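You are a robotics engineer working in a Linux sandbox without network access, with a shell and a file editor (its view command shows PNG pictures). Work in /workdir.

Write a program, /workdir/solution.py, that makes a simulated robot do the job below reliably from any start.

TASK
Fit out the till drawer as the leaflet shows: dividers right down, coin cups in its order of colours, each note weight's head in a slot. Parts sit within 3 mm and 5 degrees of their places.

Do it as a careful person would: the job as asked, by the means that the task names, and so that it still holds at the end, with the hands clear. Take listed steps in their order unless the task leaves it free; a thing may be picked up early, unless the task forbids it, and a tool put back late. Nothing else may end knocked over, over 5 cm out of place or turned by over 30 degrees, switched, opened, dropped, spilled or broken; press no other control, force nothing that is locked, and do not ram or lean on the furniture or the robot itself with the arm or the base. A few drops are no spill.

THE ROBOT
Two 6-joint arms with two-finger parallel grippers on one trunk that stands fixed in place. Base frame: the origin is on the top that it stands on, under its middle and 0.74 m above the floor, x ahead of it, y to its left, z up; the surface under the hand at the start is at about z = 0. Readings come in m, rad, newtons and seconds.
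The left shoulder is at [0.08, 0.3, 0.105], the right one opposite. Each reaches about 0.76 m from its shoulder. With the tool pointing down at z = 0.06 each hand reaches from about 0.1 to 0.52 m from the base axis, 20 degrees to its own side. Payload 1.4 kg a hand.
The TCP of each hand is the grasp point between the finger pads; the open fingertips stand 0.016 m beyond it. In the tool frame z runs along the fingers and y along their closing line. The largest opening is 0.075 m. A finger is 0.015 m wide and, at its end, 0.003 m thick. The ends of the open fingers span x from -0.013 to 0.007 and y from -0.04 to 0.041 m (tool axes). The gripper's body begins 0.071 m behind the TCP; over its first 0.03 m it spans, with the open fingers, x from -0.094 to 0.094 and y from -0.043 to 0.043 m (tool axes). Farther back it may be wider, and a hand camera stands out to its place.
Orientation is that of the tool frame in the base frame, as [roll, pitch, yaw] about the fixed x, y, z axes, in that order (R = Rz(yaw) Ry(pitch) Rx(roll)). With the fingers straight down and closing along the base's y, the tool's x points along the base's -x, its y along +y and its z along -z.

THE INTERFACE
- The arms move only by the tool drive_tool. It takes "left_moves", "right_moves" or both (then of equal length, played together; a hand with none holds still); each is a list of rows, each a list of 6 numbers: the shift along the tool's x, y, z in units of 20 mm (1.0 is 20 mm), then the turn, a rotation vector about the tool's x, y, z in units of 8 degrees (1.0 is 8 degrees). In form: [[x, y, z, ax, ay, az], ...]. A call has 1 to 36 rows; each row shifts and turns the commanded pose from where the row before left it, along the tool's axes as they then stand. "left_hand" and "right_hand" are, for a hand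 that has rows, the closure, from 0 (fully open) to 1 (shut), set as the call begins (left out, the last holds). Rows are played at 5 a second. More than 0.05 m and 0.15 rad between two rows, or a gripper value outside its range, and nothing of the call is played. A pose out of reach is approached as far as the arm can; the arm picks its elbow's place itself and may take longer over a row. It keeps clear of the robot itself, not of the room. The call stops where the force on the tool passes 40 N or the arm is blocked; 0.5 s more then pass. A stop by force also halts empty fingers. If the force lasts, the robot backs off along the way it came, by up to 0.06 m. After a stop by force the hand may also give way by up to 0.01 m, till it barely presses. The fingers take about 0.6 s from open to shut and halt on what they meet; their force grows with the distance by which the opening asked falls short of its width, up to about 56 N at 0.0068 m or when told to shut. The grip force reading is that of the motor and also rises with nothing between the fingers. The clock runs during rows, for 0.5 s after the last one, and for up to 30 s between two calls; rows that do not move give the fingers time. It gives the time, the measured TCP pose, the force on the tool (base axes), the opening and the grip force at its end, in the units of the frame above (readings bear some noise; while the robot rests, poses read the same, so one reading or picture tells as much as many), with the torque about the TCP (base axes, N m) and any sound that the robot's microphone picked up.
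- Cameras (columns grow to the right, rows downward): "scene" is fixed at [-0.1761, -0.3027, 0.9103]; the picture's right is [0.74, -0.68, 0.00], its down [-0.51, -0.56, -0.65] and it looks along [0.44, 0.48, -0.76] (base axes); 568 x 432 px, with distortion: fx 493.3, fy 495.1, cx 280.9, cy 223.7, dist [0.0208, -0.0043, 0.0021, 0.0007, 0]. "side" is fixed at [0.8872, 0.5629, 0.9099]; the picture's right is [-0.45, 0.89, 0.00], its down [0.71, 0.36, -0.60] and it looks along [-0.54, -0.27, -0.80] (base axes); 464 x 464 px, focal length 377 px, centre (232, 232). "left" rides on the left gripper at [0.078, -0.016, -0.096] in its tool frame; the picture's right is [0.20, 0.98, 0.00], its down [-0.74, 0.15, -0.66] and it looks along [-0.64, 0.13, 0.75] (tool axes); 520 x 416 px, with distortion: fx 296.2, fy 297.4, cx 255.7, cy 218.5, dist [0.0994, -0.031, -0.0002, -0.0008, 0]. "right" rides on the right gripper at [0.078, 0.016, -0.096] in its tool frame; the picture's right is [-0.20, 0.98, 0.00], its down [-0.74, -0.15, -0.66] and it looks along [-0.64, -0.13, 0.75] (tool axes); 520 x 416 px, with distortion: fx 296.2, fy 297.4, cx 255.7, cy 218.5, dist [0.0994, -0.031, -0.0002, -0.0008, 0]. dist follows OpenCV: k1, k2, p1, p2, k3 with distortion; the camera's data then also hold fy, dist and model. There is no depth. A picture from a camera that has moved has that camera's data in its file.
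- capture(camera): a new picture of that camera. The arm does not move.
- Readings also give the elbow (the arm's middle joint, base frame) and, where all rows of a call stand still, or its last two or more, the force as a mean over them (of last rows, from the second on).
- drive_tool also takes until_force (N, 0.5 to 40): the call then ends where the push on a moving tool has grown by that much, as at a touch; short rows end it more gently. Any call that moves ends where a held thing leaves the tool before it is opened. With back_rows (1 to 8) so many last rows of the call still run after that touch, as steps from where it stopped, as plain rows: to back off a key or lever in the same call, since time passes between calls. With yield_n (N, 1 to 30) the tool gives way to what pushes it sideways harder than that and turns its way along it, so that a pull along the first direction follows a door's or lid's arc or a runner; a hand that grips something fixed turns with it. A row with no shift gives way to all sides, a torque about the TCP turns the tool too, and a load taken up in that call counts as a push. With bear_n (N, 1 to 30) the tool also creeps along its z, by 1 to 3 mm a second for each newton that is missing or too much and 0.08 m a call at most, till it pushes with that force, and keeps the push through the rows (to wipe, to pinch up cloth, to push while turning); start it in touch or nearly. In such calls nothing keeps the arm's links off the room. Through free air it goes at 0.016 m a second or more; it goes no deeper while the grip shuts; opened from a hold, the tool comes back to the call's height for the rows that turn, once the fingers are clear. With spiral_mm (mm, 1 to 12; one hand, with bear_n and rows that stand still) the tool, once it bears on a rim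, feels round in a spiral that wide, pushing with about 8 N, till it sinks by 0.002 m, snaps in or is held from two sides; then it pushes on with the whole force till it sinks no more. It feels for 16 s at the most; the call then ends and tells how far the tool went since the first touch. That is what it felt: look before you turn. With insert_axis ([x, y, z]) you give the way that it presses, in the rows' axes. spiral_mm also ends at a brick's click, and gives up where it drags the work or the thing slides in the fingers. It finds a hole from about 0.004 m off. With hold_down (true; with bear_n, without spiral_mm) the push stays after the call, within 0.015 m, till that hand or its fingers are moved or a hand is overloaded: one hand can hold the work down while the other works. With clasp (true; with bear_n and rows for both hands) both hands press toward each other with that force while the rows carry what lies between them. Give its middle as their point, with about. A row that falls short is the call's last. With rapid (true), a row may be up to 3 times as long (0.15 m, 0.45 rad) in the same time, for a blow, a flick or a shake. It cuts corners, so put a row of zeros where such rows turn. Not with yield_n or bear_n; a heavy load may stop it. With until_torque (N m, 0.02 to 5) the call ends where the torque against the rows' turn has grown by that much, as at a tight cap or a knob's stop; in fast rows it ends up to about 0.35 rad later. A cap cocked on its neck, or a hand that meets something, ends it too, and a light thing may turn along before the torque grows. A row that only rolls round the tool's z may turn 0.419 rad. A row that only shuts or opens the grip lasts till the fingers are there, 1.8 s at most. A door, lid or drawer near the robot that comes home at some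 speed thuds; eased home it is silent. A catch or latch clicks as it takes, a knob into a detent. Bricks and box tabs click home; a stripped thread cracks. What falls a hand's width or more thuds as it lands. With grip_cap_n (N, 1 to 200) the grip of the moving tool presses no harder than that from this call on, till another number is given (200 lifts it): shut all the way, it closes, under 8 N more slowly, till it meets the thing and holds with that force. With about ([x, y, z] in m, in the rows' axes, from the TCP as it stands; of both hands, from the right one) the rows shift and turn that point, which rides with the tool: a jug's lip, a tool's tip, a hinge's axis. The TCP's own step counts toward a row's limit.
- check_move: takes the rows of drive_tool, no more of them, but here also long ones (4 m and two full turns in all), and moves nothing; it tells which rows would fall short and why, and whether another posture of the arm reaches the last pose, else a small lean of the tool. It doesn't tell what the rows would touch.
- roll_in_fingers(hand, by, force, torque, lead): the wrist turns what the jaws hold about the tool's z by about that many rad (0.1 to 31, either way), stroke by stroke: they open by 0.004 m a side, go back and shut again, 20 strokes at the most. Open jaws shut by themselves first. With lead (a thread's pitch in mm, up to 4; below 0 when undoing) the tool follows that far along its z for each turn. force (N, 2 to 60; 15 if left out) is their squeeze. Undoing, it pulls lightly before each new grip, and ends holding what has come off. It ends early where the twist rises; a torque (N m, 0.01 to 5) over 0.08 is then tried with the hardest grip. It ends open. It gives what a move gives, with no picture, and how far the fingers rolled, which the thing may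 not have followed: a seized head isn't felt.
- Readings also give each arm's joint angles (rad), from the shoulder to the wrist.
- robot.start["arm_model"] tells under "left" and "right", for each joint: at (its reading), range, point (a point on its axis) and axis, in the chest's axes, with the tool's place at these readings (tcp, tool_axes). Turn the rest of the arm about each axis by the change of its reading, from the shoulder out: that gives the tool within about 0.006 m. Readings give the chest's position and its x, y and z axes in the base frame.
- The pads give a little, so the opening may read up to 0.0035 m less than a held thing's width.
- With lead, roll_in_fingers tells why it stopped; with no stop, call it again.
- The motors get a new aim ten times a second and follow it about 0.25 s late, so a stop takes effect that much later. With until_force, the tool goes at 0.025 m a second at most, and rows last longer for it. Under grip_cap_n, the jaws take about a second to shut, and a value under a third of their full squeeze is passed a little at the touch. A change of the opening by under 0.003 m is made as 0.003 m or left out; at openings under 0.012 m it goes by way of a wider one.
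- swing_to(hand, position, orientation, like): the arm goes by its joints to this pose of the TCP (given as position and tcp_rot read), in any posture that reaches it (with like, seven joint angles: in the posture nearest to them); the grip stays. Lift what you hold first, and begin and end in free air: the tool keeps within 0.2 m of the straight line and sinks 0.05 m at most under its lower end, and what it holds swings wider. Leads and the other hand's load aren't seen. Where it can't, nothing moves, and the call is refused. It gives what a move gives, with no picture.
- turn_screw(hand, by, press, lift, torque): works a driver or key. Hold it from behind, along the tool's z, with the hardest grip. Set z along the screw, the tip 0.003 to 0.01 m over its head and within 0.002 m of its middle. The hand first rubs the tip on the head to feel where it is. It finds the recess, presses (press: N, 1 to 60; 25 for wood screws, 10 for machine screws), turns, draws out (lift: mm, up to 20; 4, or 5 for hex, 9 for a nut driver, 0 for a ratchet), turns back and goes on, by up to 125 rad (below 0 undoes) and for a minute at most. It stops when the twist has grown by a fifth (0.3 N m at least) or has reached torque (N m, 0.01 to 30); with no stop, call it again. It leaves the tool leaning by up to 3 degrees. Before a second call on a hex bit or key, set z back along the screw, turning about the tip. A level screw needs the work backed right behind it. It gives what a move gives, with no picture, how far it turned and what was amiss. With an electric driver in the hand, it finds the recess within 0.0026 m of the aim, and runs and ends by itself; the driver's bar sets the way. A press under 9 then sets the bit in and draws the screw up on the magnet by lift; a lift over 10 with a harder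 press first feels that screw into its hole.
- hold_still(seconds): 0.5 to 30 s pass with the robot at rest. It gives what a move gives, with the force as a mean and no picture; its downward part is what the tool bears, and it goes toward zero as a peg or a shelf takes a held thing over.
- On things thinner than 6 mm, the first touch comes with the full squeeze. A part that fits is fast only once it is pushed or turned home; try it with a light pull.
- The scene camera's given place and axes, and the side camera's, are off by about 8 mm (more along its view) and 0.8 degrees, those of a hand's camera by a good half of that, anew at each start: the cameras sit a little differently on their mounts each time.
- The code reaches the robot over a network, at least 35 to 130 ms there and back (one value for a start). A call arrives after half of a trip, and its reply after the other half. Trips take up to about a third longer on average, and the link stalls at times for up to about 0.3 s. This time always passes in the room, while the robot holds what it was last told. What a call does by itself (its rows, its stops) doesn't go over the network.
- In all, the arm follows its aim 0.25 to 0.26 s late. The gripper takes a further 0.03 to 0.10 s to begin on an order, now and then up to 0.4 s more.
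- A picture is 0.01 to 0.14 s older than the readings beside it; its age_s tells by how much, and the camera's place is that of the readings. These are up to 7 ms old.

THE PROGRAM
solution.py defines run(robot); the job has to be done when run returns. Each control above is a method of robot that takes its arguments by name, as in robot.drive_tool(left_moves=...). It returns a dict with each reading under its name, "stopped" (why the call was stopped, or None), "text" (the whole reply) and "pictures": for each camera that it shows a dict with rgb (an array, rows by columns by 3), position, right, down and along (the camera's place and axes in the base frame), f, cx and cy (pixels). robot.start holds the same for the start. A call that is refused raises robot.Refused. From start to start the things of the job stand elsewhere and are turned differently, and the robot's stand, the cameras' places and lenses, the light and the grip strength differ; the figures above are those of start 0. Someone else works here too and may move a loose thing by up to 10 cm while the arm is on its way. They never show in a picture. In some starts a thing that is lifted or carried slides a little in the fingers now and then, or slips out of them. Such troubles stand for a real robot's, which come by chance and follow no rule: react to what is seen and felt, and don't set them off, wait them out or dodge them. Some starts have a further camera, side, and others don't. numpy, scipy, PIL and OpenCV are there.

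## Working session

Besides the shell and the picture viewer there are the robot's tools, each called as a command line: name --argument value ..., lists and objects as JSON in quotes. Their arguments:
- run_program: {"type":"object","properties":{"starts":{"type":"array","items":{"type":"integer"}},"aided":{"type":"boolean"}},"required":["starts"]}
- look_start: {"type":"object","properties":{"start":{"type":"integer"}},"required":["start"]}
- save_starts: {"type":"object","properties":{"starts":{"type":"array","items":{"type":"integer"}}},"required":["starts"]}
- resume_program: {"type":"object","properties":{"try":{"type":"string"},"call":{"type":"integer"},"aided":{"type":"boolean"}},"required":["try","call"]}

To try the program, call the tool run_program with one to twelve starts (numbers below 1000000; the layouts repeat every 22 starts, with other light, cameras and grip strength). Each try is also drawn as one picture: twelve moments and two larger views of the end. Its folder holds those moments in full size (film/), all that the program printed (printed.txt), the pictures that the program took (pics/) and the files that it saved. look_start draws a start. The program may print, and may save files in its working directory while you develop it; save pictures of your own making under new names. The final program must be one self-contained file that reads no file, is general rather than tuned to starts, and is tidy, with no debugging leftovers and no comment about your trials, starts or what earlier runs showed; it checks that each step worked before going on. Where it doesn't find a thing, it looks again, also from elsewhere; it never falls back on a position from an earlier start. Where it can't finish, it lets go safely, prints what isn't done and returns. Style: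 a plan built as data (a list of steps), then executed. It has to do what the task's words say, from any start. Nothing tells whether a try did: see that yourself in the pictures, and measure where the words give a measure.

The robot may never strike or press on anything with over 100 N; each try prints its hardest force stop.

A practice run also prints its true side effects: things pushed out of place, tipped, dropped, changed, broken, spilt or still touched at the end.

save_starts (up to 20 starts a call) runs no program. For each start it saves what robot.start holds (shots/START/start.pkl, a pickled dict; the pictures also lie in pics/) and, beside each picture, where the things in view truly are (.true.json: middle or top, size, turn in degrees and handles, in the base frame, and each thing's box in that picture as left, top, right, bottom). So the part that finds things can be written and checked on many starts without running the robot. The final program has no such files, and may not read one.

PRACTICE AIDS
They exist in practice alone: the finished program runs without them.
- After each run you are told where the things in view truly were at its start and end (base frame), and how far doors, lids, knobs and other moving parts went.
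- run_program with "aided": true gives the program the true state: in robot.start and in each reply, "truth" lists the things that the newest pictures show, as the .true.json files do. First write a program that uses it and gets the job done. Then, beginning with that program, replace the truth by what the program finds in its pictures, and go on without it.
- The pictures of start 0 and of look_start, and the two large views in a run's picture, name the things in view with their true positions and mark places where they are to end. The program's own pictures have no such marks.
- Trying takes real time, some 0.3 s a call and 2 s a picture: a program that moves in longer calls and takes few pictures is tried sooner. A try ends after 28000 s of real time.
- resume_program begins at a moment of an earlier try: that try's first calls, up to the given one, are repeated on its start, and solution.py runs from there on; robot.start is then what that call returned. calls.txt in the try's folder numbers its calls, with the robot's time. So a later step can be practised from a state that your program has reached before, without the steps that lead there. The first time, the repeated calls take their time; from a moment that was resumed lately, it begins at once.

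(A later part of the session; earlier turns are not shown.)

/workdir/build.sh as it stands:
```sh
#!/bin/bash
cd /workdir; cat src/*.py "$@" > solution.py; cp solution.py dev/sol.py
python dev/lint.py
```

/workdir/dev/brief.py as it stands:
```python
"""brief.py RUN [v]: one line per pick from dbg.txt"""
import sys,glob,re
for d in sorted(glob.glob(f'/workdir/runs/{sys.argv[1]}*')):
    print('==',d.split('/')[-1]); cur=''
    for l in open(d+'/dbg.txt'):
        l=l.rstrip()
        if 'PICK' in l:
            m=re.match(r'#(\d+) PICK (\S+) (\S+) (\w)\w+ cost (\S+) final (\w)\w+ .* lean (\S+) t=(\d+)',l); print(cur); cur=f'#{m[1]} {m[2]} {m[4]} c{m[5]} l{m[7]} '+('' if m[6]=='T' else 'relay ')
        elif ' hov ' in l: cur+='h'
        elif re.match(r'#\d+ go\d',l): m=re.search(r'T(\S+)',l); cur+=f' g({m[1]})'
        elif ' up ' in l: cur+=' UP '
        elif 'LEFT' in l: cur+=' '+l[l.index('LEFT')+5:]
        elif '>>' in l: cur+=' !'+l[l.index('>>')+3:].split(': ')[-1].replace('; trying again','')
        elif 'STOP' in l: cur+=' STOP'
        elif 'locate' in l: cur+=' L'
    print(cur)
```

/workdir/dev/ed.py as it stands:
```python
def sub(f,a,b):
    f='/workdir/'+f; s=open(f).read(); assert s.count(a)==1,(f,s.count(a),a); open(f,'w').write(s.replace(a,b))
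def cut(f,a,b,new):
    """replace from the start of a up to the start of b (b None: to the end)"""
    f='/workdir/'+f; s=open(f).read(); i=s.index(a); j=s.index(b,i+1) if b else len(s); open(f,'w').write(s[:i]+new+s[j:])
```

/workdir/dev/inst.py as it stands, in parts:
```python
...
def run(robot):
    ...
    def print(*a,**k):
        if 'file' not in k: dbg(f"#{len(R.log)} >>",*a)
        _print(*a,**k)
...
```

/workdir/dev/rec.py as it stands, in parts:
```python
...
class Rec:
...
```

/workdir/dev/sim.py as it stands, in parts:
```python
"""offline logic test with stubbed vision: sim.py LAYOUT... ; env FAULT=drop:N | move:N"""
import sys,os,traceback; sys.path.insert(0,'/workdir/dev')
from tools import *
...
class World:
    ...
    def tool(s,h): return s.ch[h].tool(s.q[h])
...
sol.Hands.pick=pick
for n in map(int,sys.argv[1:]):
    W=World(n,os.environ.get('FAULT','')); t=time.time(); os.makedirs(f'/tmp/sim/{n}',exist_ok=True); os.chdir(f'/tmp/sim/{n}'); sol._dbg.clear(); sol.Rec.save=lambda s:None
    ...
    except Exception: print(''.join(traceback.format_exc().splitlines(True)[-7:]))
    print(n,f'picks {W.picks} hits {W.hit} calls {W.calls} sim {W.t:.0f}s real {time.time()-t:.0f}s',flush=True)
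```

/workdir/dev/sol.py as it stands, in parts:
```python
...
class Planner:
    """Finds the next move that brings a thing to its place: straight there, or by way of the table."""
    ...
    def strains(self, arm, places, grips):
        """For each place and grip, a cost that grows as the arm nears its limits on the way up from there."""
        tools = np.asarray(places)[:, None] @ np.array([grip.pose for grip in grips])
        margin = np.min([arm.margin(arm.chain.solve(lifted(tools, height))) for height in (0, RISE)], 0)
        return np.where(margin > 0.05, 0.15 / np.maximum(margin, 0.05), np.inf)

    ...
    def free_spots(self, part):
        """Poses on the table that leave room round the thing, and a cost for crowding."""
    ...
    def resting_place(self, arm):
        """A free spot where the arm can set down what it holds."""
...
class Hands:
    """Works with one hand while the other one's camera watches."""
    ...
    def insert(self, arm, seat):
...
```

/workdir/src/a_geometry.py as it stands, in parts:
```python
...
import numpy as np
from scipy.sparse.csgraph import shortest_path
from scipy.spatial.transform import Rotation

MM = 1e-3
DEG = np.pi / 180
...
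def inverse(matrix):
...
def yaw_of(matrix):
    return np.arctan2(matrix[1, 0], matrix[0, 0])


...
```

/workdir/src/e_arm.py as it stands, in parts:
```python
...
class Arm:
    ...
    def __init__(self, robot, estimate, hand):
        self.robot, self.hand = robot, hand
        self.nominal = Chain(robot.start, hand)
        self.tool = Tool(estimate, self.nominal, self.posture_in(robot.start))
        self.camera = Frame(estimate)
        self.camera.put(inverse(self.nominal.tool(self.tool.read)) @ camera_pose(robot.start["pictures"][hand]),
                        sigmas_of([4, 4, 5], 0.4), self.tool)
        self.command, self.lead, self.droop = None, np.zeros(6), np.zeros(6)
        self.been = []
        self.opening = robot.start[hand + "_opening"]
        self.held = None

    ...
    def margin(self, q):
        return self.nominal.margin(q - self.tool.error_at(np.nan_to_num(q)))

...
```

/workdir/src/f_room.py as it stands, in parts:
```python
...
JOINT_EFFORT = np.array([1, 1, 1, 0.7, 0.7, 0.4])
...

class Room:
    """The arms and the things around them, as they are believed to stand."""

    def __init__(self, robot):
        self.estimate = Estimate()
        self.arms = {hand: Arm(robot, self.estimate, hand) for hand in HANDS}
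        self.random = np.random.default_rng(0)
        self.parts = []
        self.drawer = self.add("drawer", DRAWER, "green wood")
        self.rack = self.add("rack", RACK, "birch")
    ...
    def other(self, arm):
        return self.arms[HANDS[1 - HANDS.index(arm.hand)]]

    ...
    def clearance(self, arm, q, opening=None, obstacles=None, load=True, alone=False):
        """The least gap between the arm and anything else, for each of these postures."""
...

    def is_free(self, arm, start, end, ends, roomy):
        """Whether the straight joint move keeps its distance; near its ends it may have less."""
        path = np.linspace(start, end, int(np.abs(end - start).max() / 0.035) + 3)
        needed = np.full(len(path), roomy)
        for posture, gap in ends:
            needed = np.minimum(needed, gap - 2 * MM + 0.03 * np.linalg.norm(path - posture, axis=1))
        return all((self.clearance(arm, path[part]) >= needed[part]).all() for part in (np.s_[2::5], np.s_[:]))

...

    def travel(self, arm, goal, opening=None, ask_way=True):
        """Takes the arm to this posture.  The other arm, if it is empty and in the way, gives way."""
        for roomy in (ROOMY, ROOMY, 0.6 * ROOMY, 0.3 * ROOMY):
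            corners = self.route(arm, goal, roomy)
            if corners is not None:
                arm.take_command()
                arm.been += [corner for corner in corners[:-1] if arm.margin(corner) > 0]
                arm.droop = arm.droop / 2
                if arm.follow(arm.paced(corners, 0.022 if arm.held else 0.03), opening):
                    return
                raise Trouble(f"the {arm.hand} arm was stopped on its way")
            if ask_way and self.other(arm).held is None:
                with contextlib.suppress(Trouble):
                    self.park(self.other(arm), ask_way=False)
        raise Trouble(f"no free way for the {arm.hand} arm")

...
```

```bash
cd /workdir; cat > /tmp/p.py <<'EOF'
import sys; sys.path.insert(0,'/workdir/dev')
from ed import *
f='src/f_room.py'
cut(f,'    def is_free','    def travel','''    def farthest(self, arm, start, end, needed):
        """The last posture that the arm gets to on the straight joint move, with the gaps that are needed."""
        path = np.linspace(start, end, int(np.abs(end - start).max() / 0.035) + 3)
        for first in range(1, len(path), 16):
            some = path[first:first + 16]
            blocked = np.flatnonzero((self.clearance(arm, some) < needed(some)) | (arm.margin(some) < -0.03))
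            if len(blocked):
                return path[max(first + blocked[0] - 3, 0)]
        return end

    def route(self, arm, goal, roomy):
        """The corners of a free way to the goal, or None.  Two trees of free moves grow till they meet."""
        start, random = arm.tool.posture, self.random
        ends = [(q, self.clearance(arm, q)) for q in (start, goal)]

        def needed(path):
            return np.min([np.minimum(gap - 2 * MM + 0.03 * np.linalg.norm(path - q, axis=1), roomy) for q, gap in ends], 0)

        count = 1500
        aims = start + random.choice([0, 0, 0.3, 0.5, 0.7, 1, 1], (count, 1)) * (goal - start)
        aims += random.uniform(0.2, 1, (count, 1)) * np.linspace(0.7, 2, count)[:, None] * (
            np.array([0, -0.4, -0.25, 0.15, 0, 0]) + random.normal(0, 1, (count, 6)) * [0.4, 0.3, 0.3, 0.3, 0.3, 0.6])
        aims = aims[arm.margin(aims) > 0.03]
        trees = [[start]], [[goal]]
        for turn, aim in enumerate([goal, *aims[self.clearance(arm, aims) > roomy][:400]]):
            for tree in trees[::(-1) ** turn]:
                way = min(tree, key=lambda way: (((way[-1] - aim) * JOINT_EFFORT) ** 2).sum())
                reached = self.farthest(arm, way[-1], aim, needed)
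                tree.append(way + [reached])
                met, aim = reached is aim, reached
            if met:
                return self.shorten(arm, trees[0][-1] + trees[1][-1][-2::-1], needed)
        return None

    def shorten(self, arm, corners, needed):
        """Cuts the corners of a way, from one end and then from the other."""
        for _ in range(2):
            stops = [q for a, b in zip(corners, corners[1:]) for q in (a, (2 * a + b) / 3, (a + 2 * b) / 3)] + corners[-1:]
            kept = [0]
            while kept[-1] < len(stops) - 1:
                kept.append(next((i for i in range(len(stops) - 1, kept[-1] + 1, -1)
                                  if self.farthest(arm, stops[kept[-1]], stops[i], needed) is stops[i]), kept[-1] + 1))
            corners = [stops[i] for i in kept[::-1]]
        return corners

''')
sub(f,'''                arm.been += [corner for corner in corners[:-1] if arm.margin(corner) > 0]
''','')
sub('src/e_arm.py','''        self.been = []
''','')
sub('src/a_geometry.py','from scipy.sparse.csgraph import shortest_path\n','')
EOF
python /tmp/p.py; ./build.sh dev/rec.py dev/inst.py
cat >> dev/sim.py <<'EOF'
EOF
python - <<'EOF'
s=open('/workdir/dev/sim.py').read()
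s=s.replace("for n in map(int,sys.argv[1:]):","""rt=sol.Room.route; RS=[]
def route(s,arm,goal,roomy):
    t=time.time(); c=rt(s,arm,goal,roomy); L=lambda c:sum(np.linalg.norm((a-b)*JOINT_EFFORT) for a,b in zip(c,c[1:]))
    RS.append((time.time()-t,0 if c is None else len(c),0 if c is None else L(c)-L([c[0],c[-1]]))); return c
sol.Room.route=route
for n in map(int,sys.argv[1:]):
    RS.clear()""")
s=s.replace("real {time.time()-t:.0f}s'","real {time.time()-t:.0f}s routes {len(RS)} failed {sum(r[1]==0 for r in RS)} bent {sum(r[1]>2 for r in RS)} time {sum(r[0] for r in RS):.0f} max {max(r[0] for r in RS):.1f} detour {np.sort([r[2] for r in RS])[-5:]}'")
open('/workdir/dev/sim.py','w').write(s)
EOF
export OMP_NUM_THREADS=1 OPENBLAS_NUM_THREADS=1; (python dev/sim.py 20 0 > /tmp/o1 2>&1 & python dev/sim.py 5 10 > /tmp/o2 2>&1; wait);  cat /tmp/o1 /tmp/o2 | cut -c1-300
```

```text
The drawer is fitted out.
20 picks 17 hits 0 calls 666 sim 1188s real 130s routes 98 failed 0 bent 16 time 12 max 0.3 detour [0.027 0.062 0.065 0.098 0.182]
The drawer is fitted out.
0 picks 15 hits 0 calls 602 sim 1026s real 131s routes 91 failed 0 bent 5 time 12 max 0.4 detour [0.004 0.008 0.086 0.124 0.201]
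The drawer is fitted out.
5 picks 15 hits 0 calls 597 sim 1004s real 91s routes 89 failed 0 bent 10 time 11 max 0.4 detour [0.061 0.072 0.072 0.191 0.225]
The drawer is fitted out.
10 picks 14 hits 0 calls 579 sim 1046s real 106s routes 87 failed 0 bent 12 time 10 max 0.3 detour [0.013 0.062 0.078 0.145 0.244]
```

```bash
cd /workdir; cat > /tmp/p.py <<'EOF'
import sys; sys.path.insert(0,'/workdir/dev')
from ed import *
f='src/f_room.py'
s=open('/workdir/'+f).read()
s=s.replace('''    def farthest(self, arm, start, end, needed):
        """The last posture that the arm gets to on the straight joint move, with the gaps that are needed."""
        path = np.linspace(start, end, int(np.abs(end - start).max() / 0.035) + 3)
        for first in range(1, len(path), 16):
            some = path[first:first + 16]
            blocked = np.flatnonzero((self.clearance(arm, some) < needed(some)) | (arm.margin(some) < -0.03))
            if len(blocked):
                return path[max(first + blocked[0] - 3, 0)]
        return end

''','')
i=s.index('    def shorten'); j=s.index('    def travel'); s=s[:i]+s[j:]
s=s.replace('''        ends = [(q, self.clearance(arm, q)) for q in (start, goal)]

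        def needed(path):
            return np.min([np.minimum(gap - 2 * MM + 0.03 * np.linalg.norm(path - q, axis=1), roomy) for q, gap in ends], 0)
''','''        ends = [(q, self.clearance(arm, q) - 2 * MM) for q in (start, goal)]
        tightest = min(arm.margin(start), arm.margin(goal), 0) - 0.02

        def is_free(path):
            needed = np.min([gap + 0.03 * np.linalg.norm(path - q, axis=1) for q, gap in ends], 0)
            return (self.clearance(arm, path) >= np.minimum(needed, roomy)) & (arm.margin(path) > tightest)
''')
s=s.replace('self.farthest(arm, way[-1], aim, needed)','farthest(way[-1], aim, is_free)').replace('self.shorten(arm, trees[0][-1] + trees[1][-1][-2::-1], needed)','shortened(trees[0][-1] + trees[1][-1][-2::-1], is_free)')
s=s.replace('''class Room:
''','''def farthest(start, end, is_free):
    """How far the straight joint move gets: the end itself, or a posture short of the first one that is not free."""
    path = np.linspace(start, end, int(np.abs(end - start).max() / 0.035) + 3)
    for first in range(1, len(path), 16):
        blocked = np.flatnonzero(~is_free(path[first:first + 16]))
        if len(blocked):
            return path[max(first + blocked[0] - 3, 0)]
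    return end


def shortened(corners, is_free):
    """Cuts the corners of a way, from one end and then from the other."""
    for _ in range(2):
        stops = [q for a, b in zip(corners, corners[1:]) for q in (a, (2 * a + b) / 3, (a + 2 * b) / 3)] + corners[-1:]
        kept = [0]
        while kept[-1] < len(stops) - 1:
            kept.append(next((i for i in range(len(stops) - 1, kept[-1] + 1, -1)
                              if farthest(stops[kept[-1]], stops[i], is_free) is stops[i]), kept[-1] + 1))
        corners = [stops[i] for i in kept[::-1]]
    return corners


class Room:
''')
open('/workdir/'+f,'w').write(s)
EOF
python /tmp/p.py; ./build.sh dev/rec.py dev/inst.py
cat > /tmp/f.py <<'EOF'
import sys; L=[int(a) for a in sys.argv[1:]]; sys.argv=['sim.py']
exec(open('/workdir/dev/sim.py').read())
def insert(s,arm,seat):
    P=Planner(s.room); part=arm.held; spots,cr=P.free_spots(part); g=part.grip._replace(pose=inverse(part.local)); st=P.strains(arm,spots,[g])[:,0]
    try: r=P.resting_place(arm); r=(r[:2,3].round(2),round(yaw_of(r)/DEG))
    except Trouble: r=None
    print(n,part.name,arm.hand,len(spots),(st<np.inf).sum(),r); raise End
sol.Hands.insert=insert
for n in L:
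    W=World(n,''); os.chdir('/tmp/sim/20'); sol.Rec.save=lambda s:None
    if len(W.objs)<15: continue
    try: sol.run(W)
    except End: pass
EOF
export OMP_NUM_THREADS=1 OPENBLAS_NUM_THREADS=1; (python /tmp/f.py 20 0 3 4 6 7 8 9 21 > /tmp/o1 2>&1 & python /tmp/f.py 11 12 13 14 15 16 17 18 19 > /tmp/o2 2>&1; wait);  cat /tmp/o1 /tmp/o2 | cut -c1-300
```

```text
20 long divider left 518 1 None
0 long divider left 420 80 (array([0.13, 0.64]), 80)
4 long divider left 654 66 (array([0.13, 0.72]), 80)
6 long divider left 374 111 (array([0.31, 0.59]), 0)
7 long divider left 320 42 (array([0.26, 0.65]), 20)
8 long divider left 386 146 (array([0.41, 0.41]), 0)
11 long divider left 498 236 (array([0.31, 0.54]), 0)
Not done: all of it (the rack was not found).
13 long divider left 512 104 (array([0.21, 0.6 ]), 60)
16 long divider left 828 64 (array([0.13, 0.7 ]), 80)
Not done: all of it (the rack was not found).
18 long divider left 290 46 (array([0.21, 0.62]), 40)
Not done: all of it (the rack was not found).
```

run_program --starts '[1,5,6,7,8,9,11,12,13,14,15,16]' --aided true

```text
start 1: the program ran to its end; ended at 1204 s after 520 calls; force stops 0; side effects: none; picture: runs/025_start1/film.png
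truly, at the start (base frame, m): till drawer middle [0.29, 0.308, 0.033], turned -88.0 degrees; long divider middle [0.395, 0.706, 0.029], turned 11.0 degrees; short divider middle [0.404, 0.657, 0.029], turned 11.0 degrees; short divider middle [0.414, 0.607, 0.029], turned 11.0 degrees; short divider middle [0.423, 0.558, 0.029], turned 11.0 degrees; coin cup middle [0.396, -0.077, 0.019], turned 171.0 degrees; coin cup middle [0.173, 0.043, 0.019], turned 117.0 degrees; coin cup middle [0.158, -0.121, 0.019], turned -32.0 degrees; coin cup middle [0.361, 0.057, 0.019], turned -95.0 degrees; note weight middle [0.475, 0.159, 0.021], turned -8.0 degrees; note weight middle [0.47, 0.017, 0.021], turned -90.0 degrees; note weight middle [0.625, -0.03, 0.021], turned -107.0 degrees; note weight middle [0.464, -0.175, 0.021], turned 101.0 degrees; till drawer leaflet middle [0.633, 0.259, 0.133], turned -93.0 degrees; divider rack middle [0.409, 0.632, 0.009], turned -79.0 degrees
truly, at the end (base frame, m): till drawer middle [0.29, 0.308, 0.033], turned -88.0 degrees; long divider middle [0.26, 0.307, 0.031], turned 92.0 degrees; short divider middle [0.304, 0.308, 0.031], turned 2.0 degrees; short divider middle [0.3, 0.392, 0.031], turned 2.0 degrees; short divider middle [0.306, 0.224, 0.031], turned 2.0 degrees; coin cup middle [0.219, 0.432, 0.027], turned -88.0 degrees; coin cup middle [0.173, 0.043, 0.019], turned 117.0 degrees; coin cup middle [0.226, 0.264, 0.027], turned -88.0 degrees; coin cup middle [0.228, 0.18, 0.027], turned -88.0 degrees; note weight middle [0.475, 0.159, 0.021], turned -8.0 degrees; note weight middle [0.47, 0.017, 0.021], turned -90.0 degrees; note weight middle [0.625, -0.03, 0.021], turned -107.0 degrees; note weight middle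 [0.464, -0.175, 0.021], turned 101.0 degrees; divider rack middle [0.409, 0.632, 0.009], turned -79.0 degrees; till drawer leaflet middle [0.633, 0.259, 0.133], turned -93.0 degrees
the coin cups: the white cup slipped out of the left hand; trying again
the coin cups: no hand can make the next move; trying again
the coin cups: no hand can make the next move; trying again
the coin cups: no hand can make the next move; trying again
the coin cups: no hand can make the next move; trying again
the coin cups: no hand can make the next move; trying again
the coin cups: no hand can make the next move; trying again
the coin cups: no hand can make the next move; trying again
Not done: the coin cups, the note weights (too many tries failed).

start 5: the program ran to its end; ended at 1662 s after 667 calls; force stops 0; side effects: none; picture: runs/025_start5/film.png
truly, at the start (base frame, m): till drawer middle [0.301, 0.051, 0.033], turned -94.0 degrees; long divider middle [0.3, 0.47, 0.029], turned 24.0 degrees; short divider middle [0.321, 0.425, 0.029], turned 24.0 degrees; short divider middle [0.341, 0.379, 0.029], turned 24.0 degrees; short divider middle [0.361, 0.333, 0.029], turned 24.0 degrees; coin cup middle [0.362, -0.372, 0.019], turned -15.0 degrees; coin cup middle [0.179, -0.231, 0.019], turned 137.0 degrees; coin cup middle [0.231, -0.394, 0.019], turned 57.0 degrees; coin cup middle [0.283, -0.204, 0.019], turned -86.0 degrees; note weight middle [0.536, -0.183, 0.021], turned -95.0 degrees; note weight middle [0.431, -0.248, 0.021], turned 99.0 degrees; note weight middle [0.497, -0.31, 0.021], turned -97.0 degrees; note weight middle [0.546, -0.431, 0.021], turned -41.0 degrees; divider rack middle [0.331, 0.402, 0.009], turned -66.0 degrees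; till drawer leaflet middle [0.624, 0.078, 0.133], turned -93.0 degrees
truly, at the end (base frame, m): till drawer middle [0.301, 0.051, 0.033], turned -94.0 degrees; long divider middle [0.272, 0.053, 0.031], turned -94.0 degrees; short divider middle [0.32, 0.134, 0.031], turned -4.0 degrees; short divider middle [0.314, 0.05, 0.031], turned -4.0 degrees; short divider middle [0.308, -0.034, 0.031], turned -4.0 degrees; coin cup middle [0.244, 0.182, 0.027], turned 87.0 degrees; coin cup middle [0.238, 0.096, 0.027], turned -94.0 degrees; coin cup middle [0.233, 0.013, 0.027], turned 86.0 degrees; coin cup middle [0.226, -0.07, 0.027], turned -94.0 degrees; note weight middle [0.388, 0.087, 0.029], turned -94.0 degrees; note weight middle [0.383, 0.003, 0.029], turned -93.0 degrees; note weight middle [0.377, -0.081, 0.029], turned -94.0 degrees; note weight middle [0.394, 0.17, 0.029], turned -94.0 degrees; divider rack middle [0.331, 0.402, 0.009], turned -66.0 degrees
The drawer is fitted out.

start 6: the program ran to its end; ended at 1439 s after 677 calls; force stops 0; side effects: none; picture: runs/025_start6/film.png
truly, at the start (base frame, m): till drawer middle [0.269, 0.061, 0.033], turned -95.0 degrees; long divider middle [0.33, 0.471, 0.029], turned 5.0 degrees; short divider middle [0.334, 0.421, 0.029], turned 5.0 degrees; short divider middle [0.339, 0.372, 0.029], turned 5.0 degrees; short divider middle [0.344, 0.322, 0.029], turned 5.0 degrees; coin cup middle [0.376, -0.342, 0.019], turned -155.0 degrees; coin cup middle [0.171, -0.229, 0.019], turned -73.0 degrees; coin cup middle [0.265, -0.368, 0.019], turned -83.0 degrees; coin cup middle [0.282, -0.201, 0.019], turned -92.0 degrees; note weight middle [0.482, -0.163, 0.021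], turned 90.0 degrees; note weight middle [0.502, -0.228, 0.021], turned -75.0 degrees; note weight middle [0.539, -0.301, 0.021], turned -69.0 degrees; note weight middle [0.499, -0.43, 0.021], turned -120.0 degrees; divider rack middle [0.337, 0.397, 0.009], turned -85.0 degrees; till drawer leaflet middle [0.606, 0.112, 0.133], turned -86.0 degrees
truly, at the end (base frame, m): till drawer middle [0.269, 0.061, 0.033], turned -95.0 degrees; long divider middle [0.239, 0.064, 0.031], turned -95.0 degrees; short divider middle [0.274, -0.024, 0.031], turned -5.0 degrees; short divider middle [0.282, 0.06, 0.031], turned -5.0 degrees; short divider middle [0.29, 0.144, 0.031], turned -5.0 degrees; coin cup middle [0.214, 0.194, 0.027], turned 85.0 degrees; coin cup middle [0.207, 0.108, 0.027], turned -95.0 degrees; coin cup middle [0.199, 0.026, 0.027], turned -95.0 degrees; coin cup middle [0.192, -0.058, 0.027], turned -95.0 degrees; note weight middle [0.365, 0.178, 0.029], turned -95.0 degrees; note weight middle [0.341, -0.072, 0.029], turned -95.0 degrees; note weight middle [0.357, 0.096, 0.029], turned -96.0 degrees; note weight middle [0.349, 0.012, 0.029], turned -95.0 degrees; divider rack middle [0.337, 0.397, 0.009], turned -85.0 degrees
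The drawer is fitted out.

start 7: the program ran to its end; ended at 1597 s after 704 calls; force stops 0; side effects: none; picture: runs/025_start7/film.png
truly, at the start (base frame, m): till drawer middle [0.274, 0.136, 0.033], turned -90.0 degrees; long divider middle [0.29, 0.575, 0.029], turned 16.0 degrees; short divider middle [0.303, 0.527, 0.029], turned 16.0 degrees; short divider middle [0.317, 0.478, 0.029], turned 16.0 degrees; short divider middle [0.331, 0.43, 0.029], turned 16.0 degrees; coin cup middle [0.369, -0.263, 0.019], turned 177.0 degrees; coin cup middle [0.107, -0.13, 0.019], turned 105.0 degrees; coin cup middle [0.224, -0.273, 0.019], turned -81.0 degrees; coin cup middle [0.273, -0.118, 0.019], turned 54.0 degrees; note weight middle [0.425, -0.105, 0.021], turned -83.0 degrees; note weight middle [0.551, -0.1, 0.021], turned -73.0 degrees; note weight middle [0.41, -0.188, 0.021], turned -95.0 degrees; note weight middle [0.455, -0.319, 0.021], turned -162.0 degrees; till drawer leaflet middle [0.549, 0.156, 0.133], turned -90.0 degrees; divider rack middle [0.31, 0.503, 0.009], turned -74.0 degrees
truly, at the end (base frame, m): till drawer middle [0.274, 0.136, 0.033], turned -90.0 degrees; long divider middle [0.244, 0.136, 0.031], turned -90.0 degrees; short divider middle [0.287, 0.052, 0.031], turned 0.0 degrees; short divider middle [0.287, 0.136, 0.031], turned 0.0 degrees; short divider middle [0.287, 0.22, 0.031], turned 0.0 degrees; coin cup middle [0.209, 0.263, 0.027], turned -91.0 degrees; coin cup middle [0.208, 0.179, 0.027], turned -90.0 degrees; coin cup middle [0.209, 0.094, 0.027], turned -90.0 degrees; coin cup middle [0.208, 0.01, 0.027], turned 90.0 degrees; note weight middle [0.358, 0.178, 0.029],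 turned -90.0 degrees; note weight middle [0.358, 0.263, 0.029], turned -90.0 degrees; note weight middle [0.358, 0.01, 0.029], turned -89.0 degrees; note weight middle [0.358, 0.095, 0.029], turned -90.0 degrees; divider rack middle [0.31, 0.503, 0.009], turned -74.0 degrees
The drawer is fitted out.

start 8: the program ran to its end; ended at 969 s after 461 calls; force stops 0; side effects: none; picture: runs/025_start8/film.png
truly, at the start (base frame, m): till drawer middle [0.304, -0.13, 0.033], turned -88.0 degrees; long divider middle [0.326, 0.26, 0.029], turned 15.0 degrees; short divider middle [0.339, 0.212, 0.029], turned 15.0 degrees; short divider middle [0.352, 0.163, 0.029], turned 15.0 degrees; short divider middle [0.365, 0.115, 0.029], turned 15.0 degrees; coin cup middle [0.336, -0.609, 0.019], turned 99.0 degrees; coin cup middle [0.118, -0.494, 0.019], turned 168.0 degrees; coin cup middle [0.053, -0.619, 0.019], turned 47.0 degrees; coin cup middle [0.22, -0.372, 0.019], turned -173.0 degrees; note weight middle [0.519, -0.465, 0.021], turned 0.0 degrees; note weight middle [0.449, -0.356, 0.021], turned 102.0 degrees; note weight middle [0.418, -0.451, 0.021], turned -11.0 degrees; note weight middle [0.452, -0.639, 0.021], turned -134.0 degrees; divider rack middle [0.345, 0.188, 0.009], turned -75.0 degrees; till drawer leaflet middle [0.607, -0.096, 0.133], turned -89.0 degrees
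truly, at the end (base frame, m): till drawer middle [0.304, -0.13, 0.033], turned -88.0 degrees; long divider middle [0.326, 0.258, 0.029], turned 15.0 degrees; short divider middle [0.34, 0.208, 0.029], turned 15.0 degrees; short divider middle [0.353, 0.16, 0.029], turned 15.0 degrees; short divider middle [0.273, -0.136, 0.031], turned -88.0 degrees; coin cup middle [0.336, -0.609, 0.019], turned 99.0 degrees; coin cup middle [0.118, -0.494, 0.019], turned 168.0 degrees; coin cup middle [0.053, -0.619, 0.019], turned 47.0 degrees; coin cup middle [0.22, -0.372, 0.019], turned -173.0 degrees; note weight middle [0.519, -0.465, 0.021], turned 0.0 degrees; note weight middle [0.449, -0.356, 0.021], turned 102.0 degrees; note weight middle [0.418, -0.451, 0.021], turned -11.0 degrees; note weight middle [0.452, -0.639, 0.021], turned -134.0 degrees; divider rack middle [0.346, 0.186, 0.009], turned -75.0 degrees
the long divider: the long divider is not where it was; trying again
the long divider: the long divider is not where it was; trying again
Not done: the long divider, the short dividers, the coin cups, the note weights (the long divider was not found).

start 9: the program ran to its end; ended at 1546 s after 710 calls; force stops 0; side effects: none; picture: runs/025_start9/film.png
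truly, at the start (base frame, m): till drawer middle [0.3, 0.161, 0.033], turned -95.0 degrees; long divider middle [0.366, 0.59, 0.029], turned -7.0 degrees; short divider middle [0.36, 0.54, 0.029], turned -7.0 degrees; short divider middle [0.353, 0.491, 0.029], turned -7.0 degrees; short divider middle [0.347, 0.441, 0.029], turned -7.0 degrees; coin cup middle [0.383, -0.343, 0.019], turned -152.0 degrees; coin cup middle [0.153, -0.123, 0.019], turned -69.0 degrees; coin cup middle [0.241, -0.284, 0.019], turned -125.0 degrees; coin cup middle [0.263, -0.166, 0.019], turned -95.0 degrees; note weight middle [0.448, -0.083, 0.021], turned 76.0 degrees; note weight middle [0.425, -0.139, 0.021], turned -91.0 degrees; note weight middle [0.374, -0.209, 0.021], turned 82.0 degrees; note weight middle [0.545, -0.238, 0.021], turned 173.0 degrees; divider rack middle [0.357, 0.516, 0.009], turned -97.0 degrees
truly, at the end (base frame, m): till drawer middle [0.3, 0.161, 0.033], turned -95.0 degrees; long divider middle [0.27, 0.163, 0.031], turned -95.0 degrees; short divider middle [0.305, 0.075, 0.031], turned -5.0 degrees; short divider middle [0.313, 0.159, 0.031], turned -5.0 degrees; short divider middle [0.321, 0.243, 0.031], turned -5.0 degrees; coin cup middle [0.246, 0.292, 0.027], turned -95.0 degrees; coin cup middle [0.239, 0.208, 0.027], turned -95.0 degrees; coin cup middle [0.23, 0.124, 0.027], turned -96.0 degrees; coin cup middle [0.223, 0.042, 0.027], turned -95.0 degrees; note weight middle [0.396, 0.279, 0.029], turned -96.0 degrees; note weight middle [0.373, 0.028, 0.029], turned -96.0 degrees; note weight middle [0.388, 0.194, 0.029], turned -95.0 degrees; note weight middle [0.38, 0.111, 0.029], turned -95.0 degrees; divider rack middle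 [0.357, 0.516, 0.009], turned -97.0 degrees
The drawer is fitted out.

start 11: the program did not end by itself; ended at 44 s after 16 calls; force stops 0; side effects: none; picture: runs/025_start11/film.png
truly, at the start (base frame, m): till drawer middle [0.267, 0.002, 0.033], turned -82.0 degrees; long divider middle [0.259, 0.411, 0.029], turned -7.0 degrees; short divider middle [0.253, 0.362, 0.029], turned -7.0 degrees; short divider middle [0.246, 0.312, 0.029], turned -7.0 degrees; short divider middle [0.24, 0.263, 0.029], turned -7.0 degrees; coin cup middle [0.29, -0.448, 0.019], turned -28.0 degrees; coin cup middle [0.026, -0.133, 0.019], turned -100.0 degrees; coin cup middle [0.111, -0.489, 0.019], turned 80.0 degrees; coin cup middle [0.246, -0.273, 0.019], turned 163.0 degrees; note weight middle [0.434, -0.252, 0.021], turned -91.0 degrees; note weight middle [0.361, -0.362, 0.021], turned -107.0 degrees; note weight middle [0.513, -0.371, 0.021], turned 133.0 degrees; note weight middle [0.433, -0.49, 0.021], turned 95.0 degrees; divider rack middle [0.249, 0.337, 0.009], turned -97.0 degrees; till drawer leaflet middle [0.563, 0.011, 0.133], turned -87.0 degrees
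truly, at the end (base frame, m): till drawer middle [0.267, 0.002, 0.033], turned -82.0 degrees; long divider middle [0.259, 0.411, 0.029], turned -7.0 degrees; short divider middle [0.253, 0.362, 0.029], turned -7.0 degrees; short divider middle [0.246, 0.312, 0.029], turned -7.0 degrees; short divider middle [0.24, 0.263, 0.029], turned -7.0 degrees; coin cup middle [0.29, -0.448, 0.019], turned -28.0 degrees; coin cup middle [0.026, -0.133, 0.019], turned -100.0 degrees; coin cup middle [0.111, -0.489, 0.019], turned 80.0 degrees; coin cup middle [0.246, -0.273, 0.019], turned 163.0 degrees; note weight middle [0.434, -0.252, 0.021], turned -91.0 degrees; note weight middle [0.361, -0.362, 0.021], turned -107.0 degrees; note weight middle [0.513, -0.371, 0.021], turned 133.0 degrees; note weight middle [0.433, -0.49, 0.021], turned 95.0 degrees; divider rack middle [0.249, 0.337, 0.009], turned -97.0 degrees

start 12: the program ran to its end; ended at 1420 s after 639 calls; force stops 0; side effects: none; picture: runs/025_start12/film.png
truly, at the start (base frame, m): till drawer middle [0.383, 0.31, 0.033], turned -88.0 degrees; long divider middle [0.253, 0.707, 0.029], turned 12.0 degrees; short divider middle [0.263, 0.658, 0.029], turned 12.0 degrees; short divider middle [0.274, 0.609, 0.029], turned 12.0 degrees; short divider middle [0.284, 0.56, 0.029], turned 12.0 degrees; coin cup middle [0.354, -0.109, 0.019], turned -109.0 degrees; coin cup middle [0.148, 0.041, 0.019], turned -52.0 degrees; coin cup middle [0.129, -0.092, 0.019], turned -137.0 degrees; coin cup middle [0.345, 0.048, 0.019], turned -113.0 degrees; note weight middle [0.473, 0.065, 0.021], turned -82.0 degrees; note weight middle [0.526, -0.004, 0.021], turned -98.0 degrees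; note weight middle [0.485, -0.057, 0.021], turned -103.0 degrees; note weight middle [0.627, -0.163, 0.021], turned -34.0 degrees; till drawer leaflet middle [0.672, 0.25, 0.133], turned -87.0 degrees; divider rack middle [0.268, 0.634, 0.009], turned -78.0 degrees
truly, at the end (base frame, m): till drawer middle [0.383, 0.31, 0.033], turned -88.0 degrees; long divider middle [0.353, 0.309, 0.031], turned -88.0 degrees; short divider middle [0.399, 0.227, 0.031], turned 2.0 degrees; short divider middle [0.392, 0.394, 0.031], turned 2.0 degrees; short divider middle [0.396, 0.31, 0.031], turned 2.0 degrees; coin cup middle [0.312, 0.434, 0.027], turned -88.0 degrees; coin cup middle [0.316, 0.349, 0.027], turned 92.0 degrees; coin cup middle [0.318, 0.266, 0.027], turned -88.0 degrees; coin cup middle [0.322, 0.182, 0.027], turned -88.0 degrees; note weight middle [0.469, 0.271, 0.029], turned -87.0 degrees; note weight middle [0.466, 0.355, 0.029], turned -88.0 degrees; note weight middle [0.472, 0.188, 0.029], turned -88.0 degrees; note weight middle [0.462, 0.44, 0.029], turned -89.0 degrees; divider rack middle [0.268, 0.634, 0.009], turned -78.0 degrees
The drawer is fitted out.

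start 13: the program ran to its end; ended at 2238 s after 1055 calls; force stops 0; side effects: none; picture: runs/025_start13/film.png
truly, at the start (base frame, m): till drawer middle [0.328, 0.165, 0.033], turned -91.0 degrees; long divider middle [0.358, 0.561, 0.029], turned -4.0 degrees; short divider middle [0.354, 0.511, 0.029], turned -4.0 degrees; short divider middle [0.351, 0.461, 0.029], turned -4.0 degrees; short divider middle [0.347, 0.411, 0.029], turned -4.0 degrees; coin cup middle [0.281, -0.276, 0.019], turned 36.0 degrees; coin cup middle [0.107, -0.147, 0.019], turned -116.0 degrees; coin cup middle [0.166, -0.271, 0.019], turned -63.0 degrees; coin cup middle [0.28, -0.085, 0.019], turned -151.0 degrees; note weight middle [0.434, -0.092, 0.021], turned -81.0 degrees; note weight middle [0.321, -0.176, 0.021], turned -78.0 degrees; note weight middle [0.543, -0.184, 0.021], turned 127.0 degrees; note weight middle [0.379, -0.293, 0.021], turned -6.0 degrees; divider rack middle [0.353, 0.486, 0.009], turned -94.0 degrees; till drawer leaflet middle [0.626, 0.117, 0.133], turned -87.0 degrees
truly, at the end (base frame, m): till drawer middle [0.327, 0.165, 0.033], turned -91.0 degrees; long divider middle [0.15, 0.575, 0.023], turned -100.0 degrees; short divider middle [0.34, 0.249, 0.035], turned 179.0 degrees; short divider middle [0.339, 0.08, 0.035], turned 180.0 degrees; short divider middle [0.27, 0.159, 0.011], turned -90.0 degrees; coin cup middle [0.281, -0.276, 0.019], turned 36.0 degrees; coin cup middle [0.107, -0.147, 0.019], turned -116.0 degrees; coin cup middle [0.166, -0.271, 0.019], turned -63.0 degrees; coin cup middle [0.28, -0.085, 0.019], turned -151.0 degrees; note weight middle [0.434, -0.092, 0.021], turned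 -81.0 degrees; note weight middle [0.321, -0.176, 0.021], turned -78.0 degrees; note weight middle [0.543, -0.184, 0.021], turned 127.0 degrees; note weight middle [0.379, -0.293, 0.021], turned -6.0 degrees; divider rack middle [0.353, 0.487, 0.009], turned -94.0 degrees
the short dividers: the short divider did not go in; trying again
the short dividers: the short divider cannot be fitted with this grip; trying again
the short dividers: the short divider cannot be fitted with this grip; trying again
the short dividers: the short divider cannot be fitted with this grip; trying again
the short dividers: the short divider did not go in; trying again
the short dividers: the short divider is not where it was; trying again
the short dividers: the short divider is not where it was; trying again
the short dividers: the short divider is not where it was; trying again
Not done: the short dividers, the coin cups, the note weights (too many tries failed).

start 14: the program ran to its end; ended at 1393 s after 659 calls; force stops 0; side effects: none; picture: runs/025_start14/film.png
truly, at the start (base frame, m): till drawer middle [0.287, 0.158, 0.033], turned -87.0 degrees; long divider middle [0.348, 0.566, 0.029], turned -13.0 degrees; short divider middle [0.337, 0.517, 0.029], turned -13.0 degrees; short divider middle [0.325, 0.468, 0.029], turned -13.0 degrees; short divider middle [0.313, 0.42, 0.029], turned -13.0 degrees; coin cup middle [0.296, -0.256, 0.019], turned 109.0 degrees; coin cup middle [0.053, -0.136, 0.019], turned -57.0 degrees; coin cup middle [0.174, -0.227, 0.019], turned 84.0 degrees; coin cup middle [0.291, -0.129, 0.019], turned -12.0 degrees; note weight middle [0.447, -0.091, 0.021], turned -91.0 degrees; note weight middle [0.473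, -0.145, 0.021], turned -98.0 degrees; note weight middle [0.476, -0.2, 0.021], turned -91.0 degrees; note weight middle [0.438, -0.292, 0.021], turned -138.0 degrees; divider rack middle [0.331, 0.493, 0.009], turned -103.0 degrees
truly, at the end (base frame, m): till drawer middle [0.287, 0.158, 0.033], turned -87.0 degrees; long divider middle [0.257, 0.156, 0.031], turned -87.0 degrees; short divider middle [0.304, 0.075, 0.031], turned 3.0 degrees; short divider middle [0.3, 0.159, 0.031], turned 3.0 degrees; short divider middle [0.296, 0.243, 0.031], turned 3.0 degrees; coin cup middle [0.215, 0.281, 0.027], turned 93.0 degrees; coin cup middle [0.22, 0.197, 0.027], turned 93.0 degrees; coin cup middle [0.224, 0.113, 0.027], turned 93.0 degrees; coin cup middle [0.228, 0.028, 0.027], turned -87.0 degrees; note weight middle [0.369, 0.204, 0.029], turned -87.0 degrees; note weight middle [0.365, 0.287, 0.029], turned -86.0 degrees; note weight middle [0.374, 0.121, 0.029], turned -88.0 degrees; note weight middle [0.378, 0.038, 0.029], turned -89.0 degrees; divider rack middle [0.331, 0.493, 0.009], turned -103.0 degrees
The drawer is fitted out.

start 15: the program ran to its end; ended at 2778 s after 1075 calls; force stops 0; side effects: none; picture: runs/025_start15/film.png
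truly, at the start (base frame, m): till drawer middle [0.315, -0.141, 0.033], turned -88.0 degrees; long divider middle [0.34, 0.278, 0.029], turned 19.0 degrees; short divider middle [0.357, 0.231, 0.029], turned 19.0 degrees; short divider middle [0.373, 0.184, 0.029], turned 19.0 degrees; short divider middle [0.39, 0.137, 0.029], turned 19.0 degrees; coin cup middle [0.3, -0.553, 0.019], turned -68.0 degrees; coin cup middle [0.127, -0.456, 0.019], turned 122.0 degrees; coin cup middle [0.079, -0.592, 0.019], turned 135.0 degrees; coin cup middle [0.242, -0.438, 0.019], turned -93.0 degrees; note weight middle [0.445, -0.39, 0.021], turned -90.0 degrees; note weight middle [0.388, -0.479, 0.021], turned -17.0 degrees; note weight middle [0.604, -0.418, 0.021], turned 81.0 degrees; note weight middle [0.548, -0.537, 0.021], turned 34.0 degrees; divider rack middle [0.365, 0.208, 0.009], turned -71.0 degrees
truly, at the end (base frame, m): till drawer middle [0.311, -0.148, 0.033], turned -87.0 degrees; long divider middle [0.281, -0.15, 0.031], turned -87.0 degrees; short divider middle [0.319, -0.064, 0.031], turned 3.0 degrees; short divider middle [0.373, 0.183, 0.029], turned 19.0 degrees; short divider middle [0.324, -0.147, 0.031], turned 3.0 degrees; coin cup middle [0.3, -0.553, 0.019], turned -68.0 degrees; coin cup middle [0.127, -0.456, 0.019], turned 122.0 degrees; coin cup middle [0.079, -0.592, 0.019], turned 135.0 degrees; coin cup middle [0.242, -0.438, 0.019], turned -93.0 degrees; note weight middle [0.445, -0.39, 0.021], turned -90.0 degrees; note weight middle [0.388, -0.479, 0.021], turned -17.0 degrees; note weight middle [0.604, -0.418, 0.021], turned 81.0 degrees; note weight middle [0.548, -0.537, 0.021], turned 34.0 degrees; divider rack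 middle [0.365, 0.207, 0.009], turned -71.0 degrees
the long divider: the long divider did not go in; trying again
the long divider: the long divider did not go in; trying again
the long divider: the long divider did not go in; trying again
the short dividers: the short divider is not where it was; trying again
the short dividers: the short divider is not where it was; trying again
the short dividers: the fingers did not get the short divider; trying again
the short dividers: the fingers did not get the short divider; trying again
the short dividers: the fingers did not get the short divider; trying again
the short dividers: the fingers did not get the short divider; trying again
the short dividers: the fingers did not get the short divider; trying again
the short dividers: the fingers did not get the short divider; trying again
Not done: the short dividers, the coin cups, the note weights (too many tries failed).

start 16: the program ran to its end; ended at 1736 s after 665 calls; force stops 0; side effects: none; picture: runs/025_start16/film.png
truly, at the start (base frame, m): till drawer middle [0.33, 0.299, 0.033], turned -2.0 degrees; long divider middle [0.291, 0.656, 0.029], turned 8.0 degrees; short divider middle [0.298, 0.607, 0.029], turned 8.0 degrees; short divider middle [0.305, 0.557, 0.029], turned 8.0 degrees; short divider middle [0.312, 0.508, 0.029], turned 8.0 degrees; coin cup middle [0.359, -0.122, 0.019], turned 27.0 degrees; coin cup middle [0.222, 0.023, 0.019], turned 87.0 degrees; coin cup middle [0.165, -0.102, 0.019], turned 24.0 degrees; coin cup middle [0.36, 0.087, 0.019], turned -99.0 degrees; note weight middle [0.527, 0.064, 0.021], turned -92.0 degrees; note weight middle [0.518, 0.014, 0.021], turned -80.0 degrees; note weight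 middle [0.524, -0.046, 0.021], turned -86.0 degrees; note weight middle [0.479, -0.146, 0.021], turned 86.0 degrees; till drawer leaflet middle [0.649, 0.303, 0.133], turned -89.0 degrees; divider rack middle [0.301, 0.582, 0.009], turned -82.0 degrees
truly, at the end (base frame, m): till drawer middle [0.33, 0.299, 0.033], turned -2.0 degrees; long divider middle [0.329, 0.269, 0.031], turned -2.0 degrees; short divider middle [0.414, 0.31, 0.031], turned 88.0 degrees; short divider middle [0.246, 0.314, 0.031], turned 88.0 degrees; short divider middle [0.33, 0.312, 0.031], turned 88.0 degrees; coin cup middle [0.202, 0.235, 0.027], turned -2.0 degrees; coin cup middle [0.286, 0.234, 0.027], turned -2.0 degrees; coin cup middle [0.37, 0.231, 0.027], turned -2.0 degrees; coin cup middle [0.454, 0.229, 0.027], turned 178.0 degrees; note weight middle [0.374, 0.382, 0.029], turned -2.0 degrees; note weight middle [0.459, 0.38, 0.029], turned -1.0 degrees; note weight middle [0.205, 0.386, 0.029], turned -2.0 degrees; note weight middle [0.291, 0.384, 0.029], turned -1.0 degrees; divider rack middle [0.301, 0.582, 0.009], turned -82.0 degrees
The drawer is fitted out.
```

```bash
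cd /workdir; for s in 1 8 11 13 15; do python dev/brief.py 025_start$s 2>&1 | awk -v s="== 025_start$s" '/^==/{p=($0==s)} p' | sed 's/ T0\/0 E.*//; s/ d[0-9]* [a-z][0-9]* d[0-9].*[0-9] / /' | cut -c1-330; done; tail -n 12 runs/025_start11/printed.txt; cat runs/025_start11/calls.txt | tail -n 4; ls runs/025_start11
```

```text
== 025_start1
 L L
#128 long l c3.8 l-24 hhhh g(36/53) UP hh g(40/41) g(3/3) g(3/3) g(4/4) g(3/3) g(3/3) g(4/4) [0.6 -0.5 -0.1][-0.3 -0.1 0.1]
#201 short l c1.1 l-16 hhh g(39/41) g(27/27) g(17/19) g(1/1) [-0.0 0.3 -0.8][-0.1 -0.1 -0.2]
#249 short l c1.3 l-16 h g(38/40) g(27/27) g(16/19) g(1/1) [-0.3 0.3 -0.4][0.1 -0.0 0.1]
#291 short l c2.1 l-24 hh g(39/42) g(29/29) g(20/20) g(1/2) [0.4 0.5 -0.9][-0.1 -0.4 -0.2]
#341 white l c0.9 l-8  !the white cup slipped out of the left hand L
#354 white l c1.7 l-24 h g(32/33) g(0/0) [0.9 -0.3 -0.6][-0.0 -0.0 0.2]
#389 red l c2.1 l-32 hh g(34/35) g(0/1) [0.4 1.3 -0.3][0.2 0.0 0.1]
#432 blue l c6.7 l-16 relay  [155.0 621.5 0.2][-0.2 0.7 -120.0] T-8/-8 E-1,0,0,1 b59
#466 blue l c2.1 l8 h g(33/34) g(1/1) [-0.8 0.5 -0.6][-0.4 -0.4 0.2]
== 025_start8
 L L
#63 long l c1.6 l-24 hhhh g(?) g(?) g(?) g(?) [0.1 -2.9 -0.7][-4.3 0.5 0.5] T? l40
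#108 long r c1.3 l-16  !the long divider is not where it was L
#119 long r c1.8 l-8  !the long divider is not where it was !the long divider, the short dividers, the coin cups, the note weights (the long divider was not found).
== 025_start11
Traceback (most recent call last):
  File "/workdir/dev/brief.py", line 5, in <module>
    for l in open(d+'/dbg.txt'):
             ~~~~^^^^^^^^^^^^^^
FileNotFoundError: [Errno 2] No such file or directory: '/workdir/runs/025_start11/dbg.txt'
== 025_start13
 L L
#63 long l c1.2 l-16 hh g(?) g(?) g(?) g(?) [0.1 -1.7 -0.5][-2.8 -0.5 0.5] T? l39
#103 short l c6.3 l-16 relay  [205.8 646.9 0.4][-0.2 -0.7 179.9] T-8/-8 E-2,3,1,1 s55
#134 short l c1.5 l-0 hh g(41/52) UP h g(40/52) UP hh g(41/52) UP h g(41/52) UP h g(39/52) UP h g(40/52) UP hhhh g(40/53) UP h g(37/58) UP  !the short divider did not go in [157.1 592.8 -0.8][0.3 -0.3 79.7] T-8/-8 E-9,8,-1,1 d0 s91 d0 s66
#277 short l c1.4 l-16 hhh g(45/52) UP h g(44/52) UP hh g(39/58) UP h g(37/58) UP  !the short divider cannot be fitted with this grip [154.6 594.5 -1.8][-0.4 0.5 80.1] T-8/-8 E-12,4,-3,-1 s65
#369 short l c1.8 l-16 h g(37/59) UP h g(39/59) UP hh g(40/59) UP  !the short divider cannot be fitted with this grip [155.0 594.5 -1.0][0.1 -0.3 80.0] T-8/-8 E-24,9,-2,0 s79
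#443 short l c2.3 l-8 hh g(37/60) UP hh g(?) UP  !the short divider cannot be fitted with this grip [155.2 593.2 -2.3][-0.4 0.2 80.2] T-8/-8 E-27,3,-4,-2 s55
#510 short l c2.1 l-16 hhhhh g(45/47) UP h g(45/47) UP hh g(46/46) g(29/54) UP h g(37/38) g(27/28) g(16/16) g(5/6) g(3/7) UP hh g(39/39) g(26/27) g(17/17) g(5/6) [-1.6 0.2 3.0][-0.3 1.9 -0.3] T0/9 E-1,0,-1,-2 s64
#630 short l c1.5 l-16 h g(38/39) g(26/26) g(17/18) g(5/6) g(5/6) UP hh g(37/38) g(28/29) g(17/17) g(6/7) g(6/6) UP hh g(38/43) g(28/31) g(17/20) g(1/8) [-1.7 0.7 1.5][-0.5 1.3 -0.2] T0/9 E-2,-1,-1,-5 s61
#724 short l c6.4 l-16 relay  [204.8 651.1 0.5][0.1 -0.7 179.9] T-8/-8 E-2,3,0,0 s49
#755 short l c1.6 l-0 h g(41/52) UP h g(43/52) UP hh g(43/51) UP h g(42/52) UP hh g(41/41) g(28/29) g(20/20) g(5/7) [-0.9 0.7 2.0][-0.4 1.9 -0.1] T0/9 E-1,1,-2,-3 s74
#845 short l c6.6 l-16 relay  [203.9 650.1 -0.0][-0.5 0.5 -179.9] T? s54
#876 short l c1.7 l-0 hh g(?) UP hh g(?) UP hh g(?) UP hh g(?) UP hh g(?) UP h g(?) UP hh g(?) UP hh g(?) UP  !the short divider did not go in [157.7 607.9 1.7][0.9 -0.8 79.6] T? s72
#1024 short l c1.1 l-8  !the short divider is not where it was L
#1038 short l c1.6 l-16  !the short divider is not where it was L
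#1047 short l c3.2 l-0  !the short divider is not where it was !the short dividers, the coin cups, the note weights (too many tries failed).
== 025_start15
 L L
#67 long l c1.2 l-16 hhh g(52/52) UP hhhhh g(51/52) UP hhh g(52/52) UP hhhh g(51/52) UP hhhhh g(52/53) UP hhhh g(52/52) UP hhhhh g(52/54) UP hhh g(52/52) UP  !the long divider did not go in [404.6 411.9 -0.8][0.4 0.4 0.1] T-8/-8 E34,14,-4,-2 d0 l69 d1 l85
#270 long l c2.1 l-24 hhhhh g(51/52) UP hh g(52/52) UP hhhh g(51/52) UP hhh g(52/52) UP hhhh g(48/53) UP hhhh g(52/53) UP hh g(50/52) UP hhhhh g(52/54) UP  !the long divider did not go in [405.7 411.5 -0.1][0.5 0.6 0.1] T-8/-8 E28,9,-4,0 d0 l61 d0 l83
#468 long l c2.3 l-16 hhh g(51/52) UP hh g(51/52) UP hhhh g(52/52) UP hh g(52/53) UP hhh g(52/52) UP hh g(51/52) UP hh g(50/52) UP hhh g(51/52) UP  !the long divider did not go in [404.4 418.6 -0.4][1.9 1.0 0.8] T-8/-8 E26,12,-6,0 d0 l65 d0 l77
#642 long l c3.4 l-32 hhhhh g(48/52) UP hhhhh g(34/52) UP hhhhh g(36/41) g(0/11) g(1/2) [0.3 -0.1 -0.1][-0.4 0.1 0.1]
#751 short l c1.4 l-24 hhhhh g(48/52) UP h g(52/52) UP hhhhh g(46/52) UP hhh g(39/39) g(25/25) g(20/21) g(1/3) [2.2 0.3 -0.9][0.2 -0.4 -0.1]
#859 short r c2.3 l-24  !the short divider is not where it was L
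#872 short r c4.2 l-24 hhhhh g(45/53) UP hhh g(35/38) g(27/28) g(18/22) g(18/23) g(18/25) g(17/24) UP hhh g(37/38) g(25/27) g(14/20) g(15/17) g(2/3) [-0.6 -0.8 -0.2][-1.4 0.6 -0.3]
#985 short r c5.2 l-16  !the short divider is not where it was L
#998 short l c6.2 l-16 relay  !the fingers did not get the short divider L
#1011 short l c6.1 l-8 relay  !the fingers did not get the short divider L
#1024 short l c6.2 l-24 relay  !the fingers did not get the short divider L
#1037 short l c6.4 l-8 relay  !the fingers did not get the short divider L
#1050 short l c6.8 l-8 relay  !the fingers did not get the short divider L
#1063 short l c6.8 l-24 relay  !the fingers did not get the short divider !the short dividers, the coin cups, the note weights (too many tries failed).
13 37.3 s capture
14 42.2 s swing_to
15 44.2 s drive_tool
16 44.3 s capture
calls.txt
film
film.png
pics
printed.txt
solution.py
```

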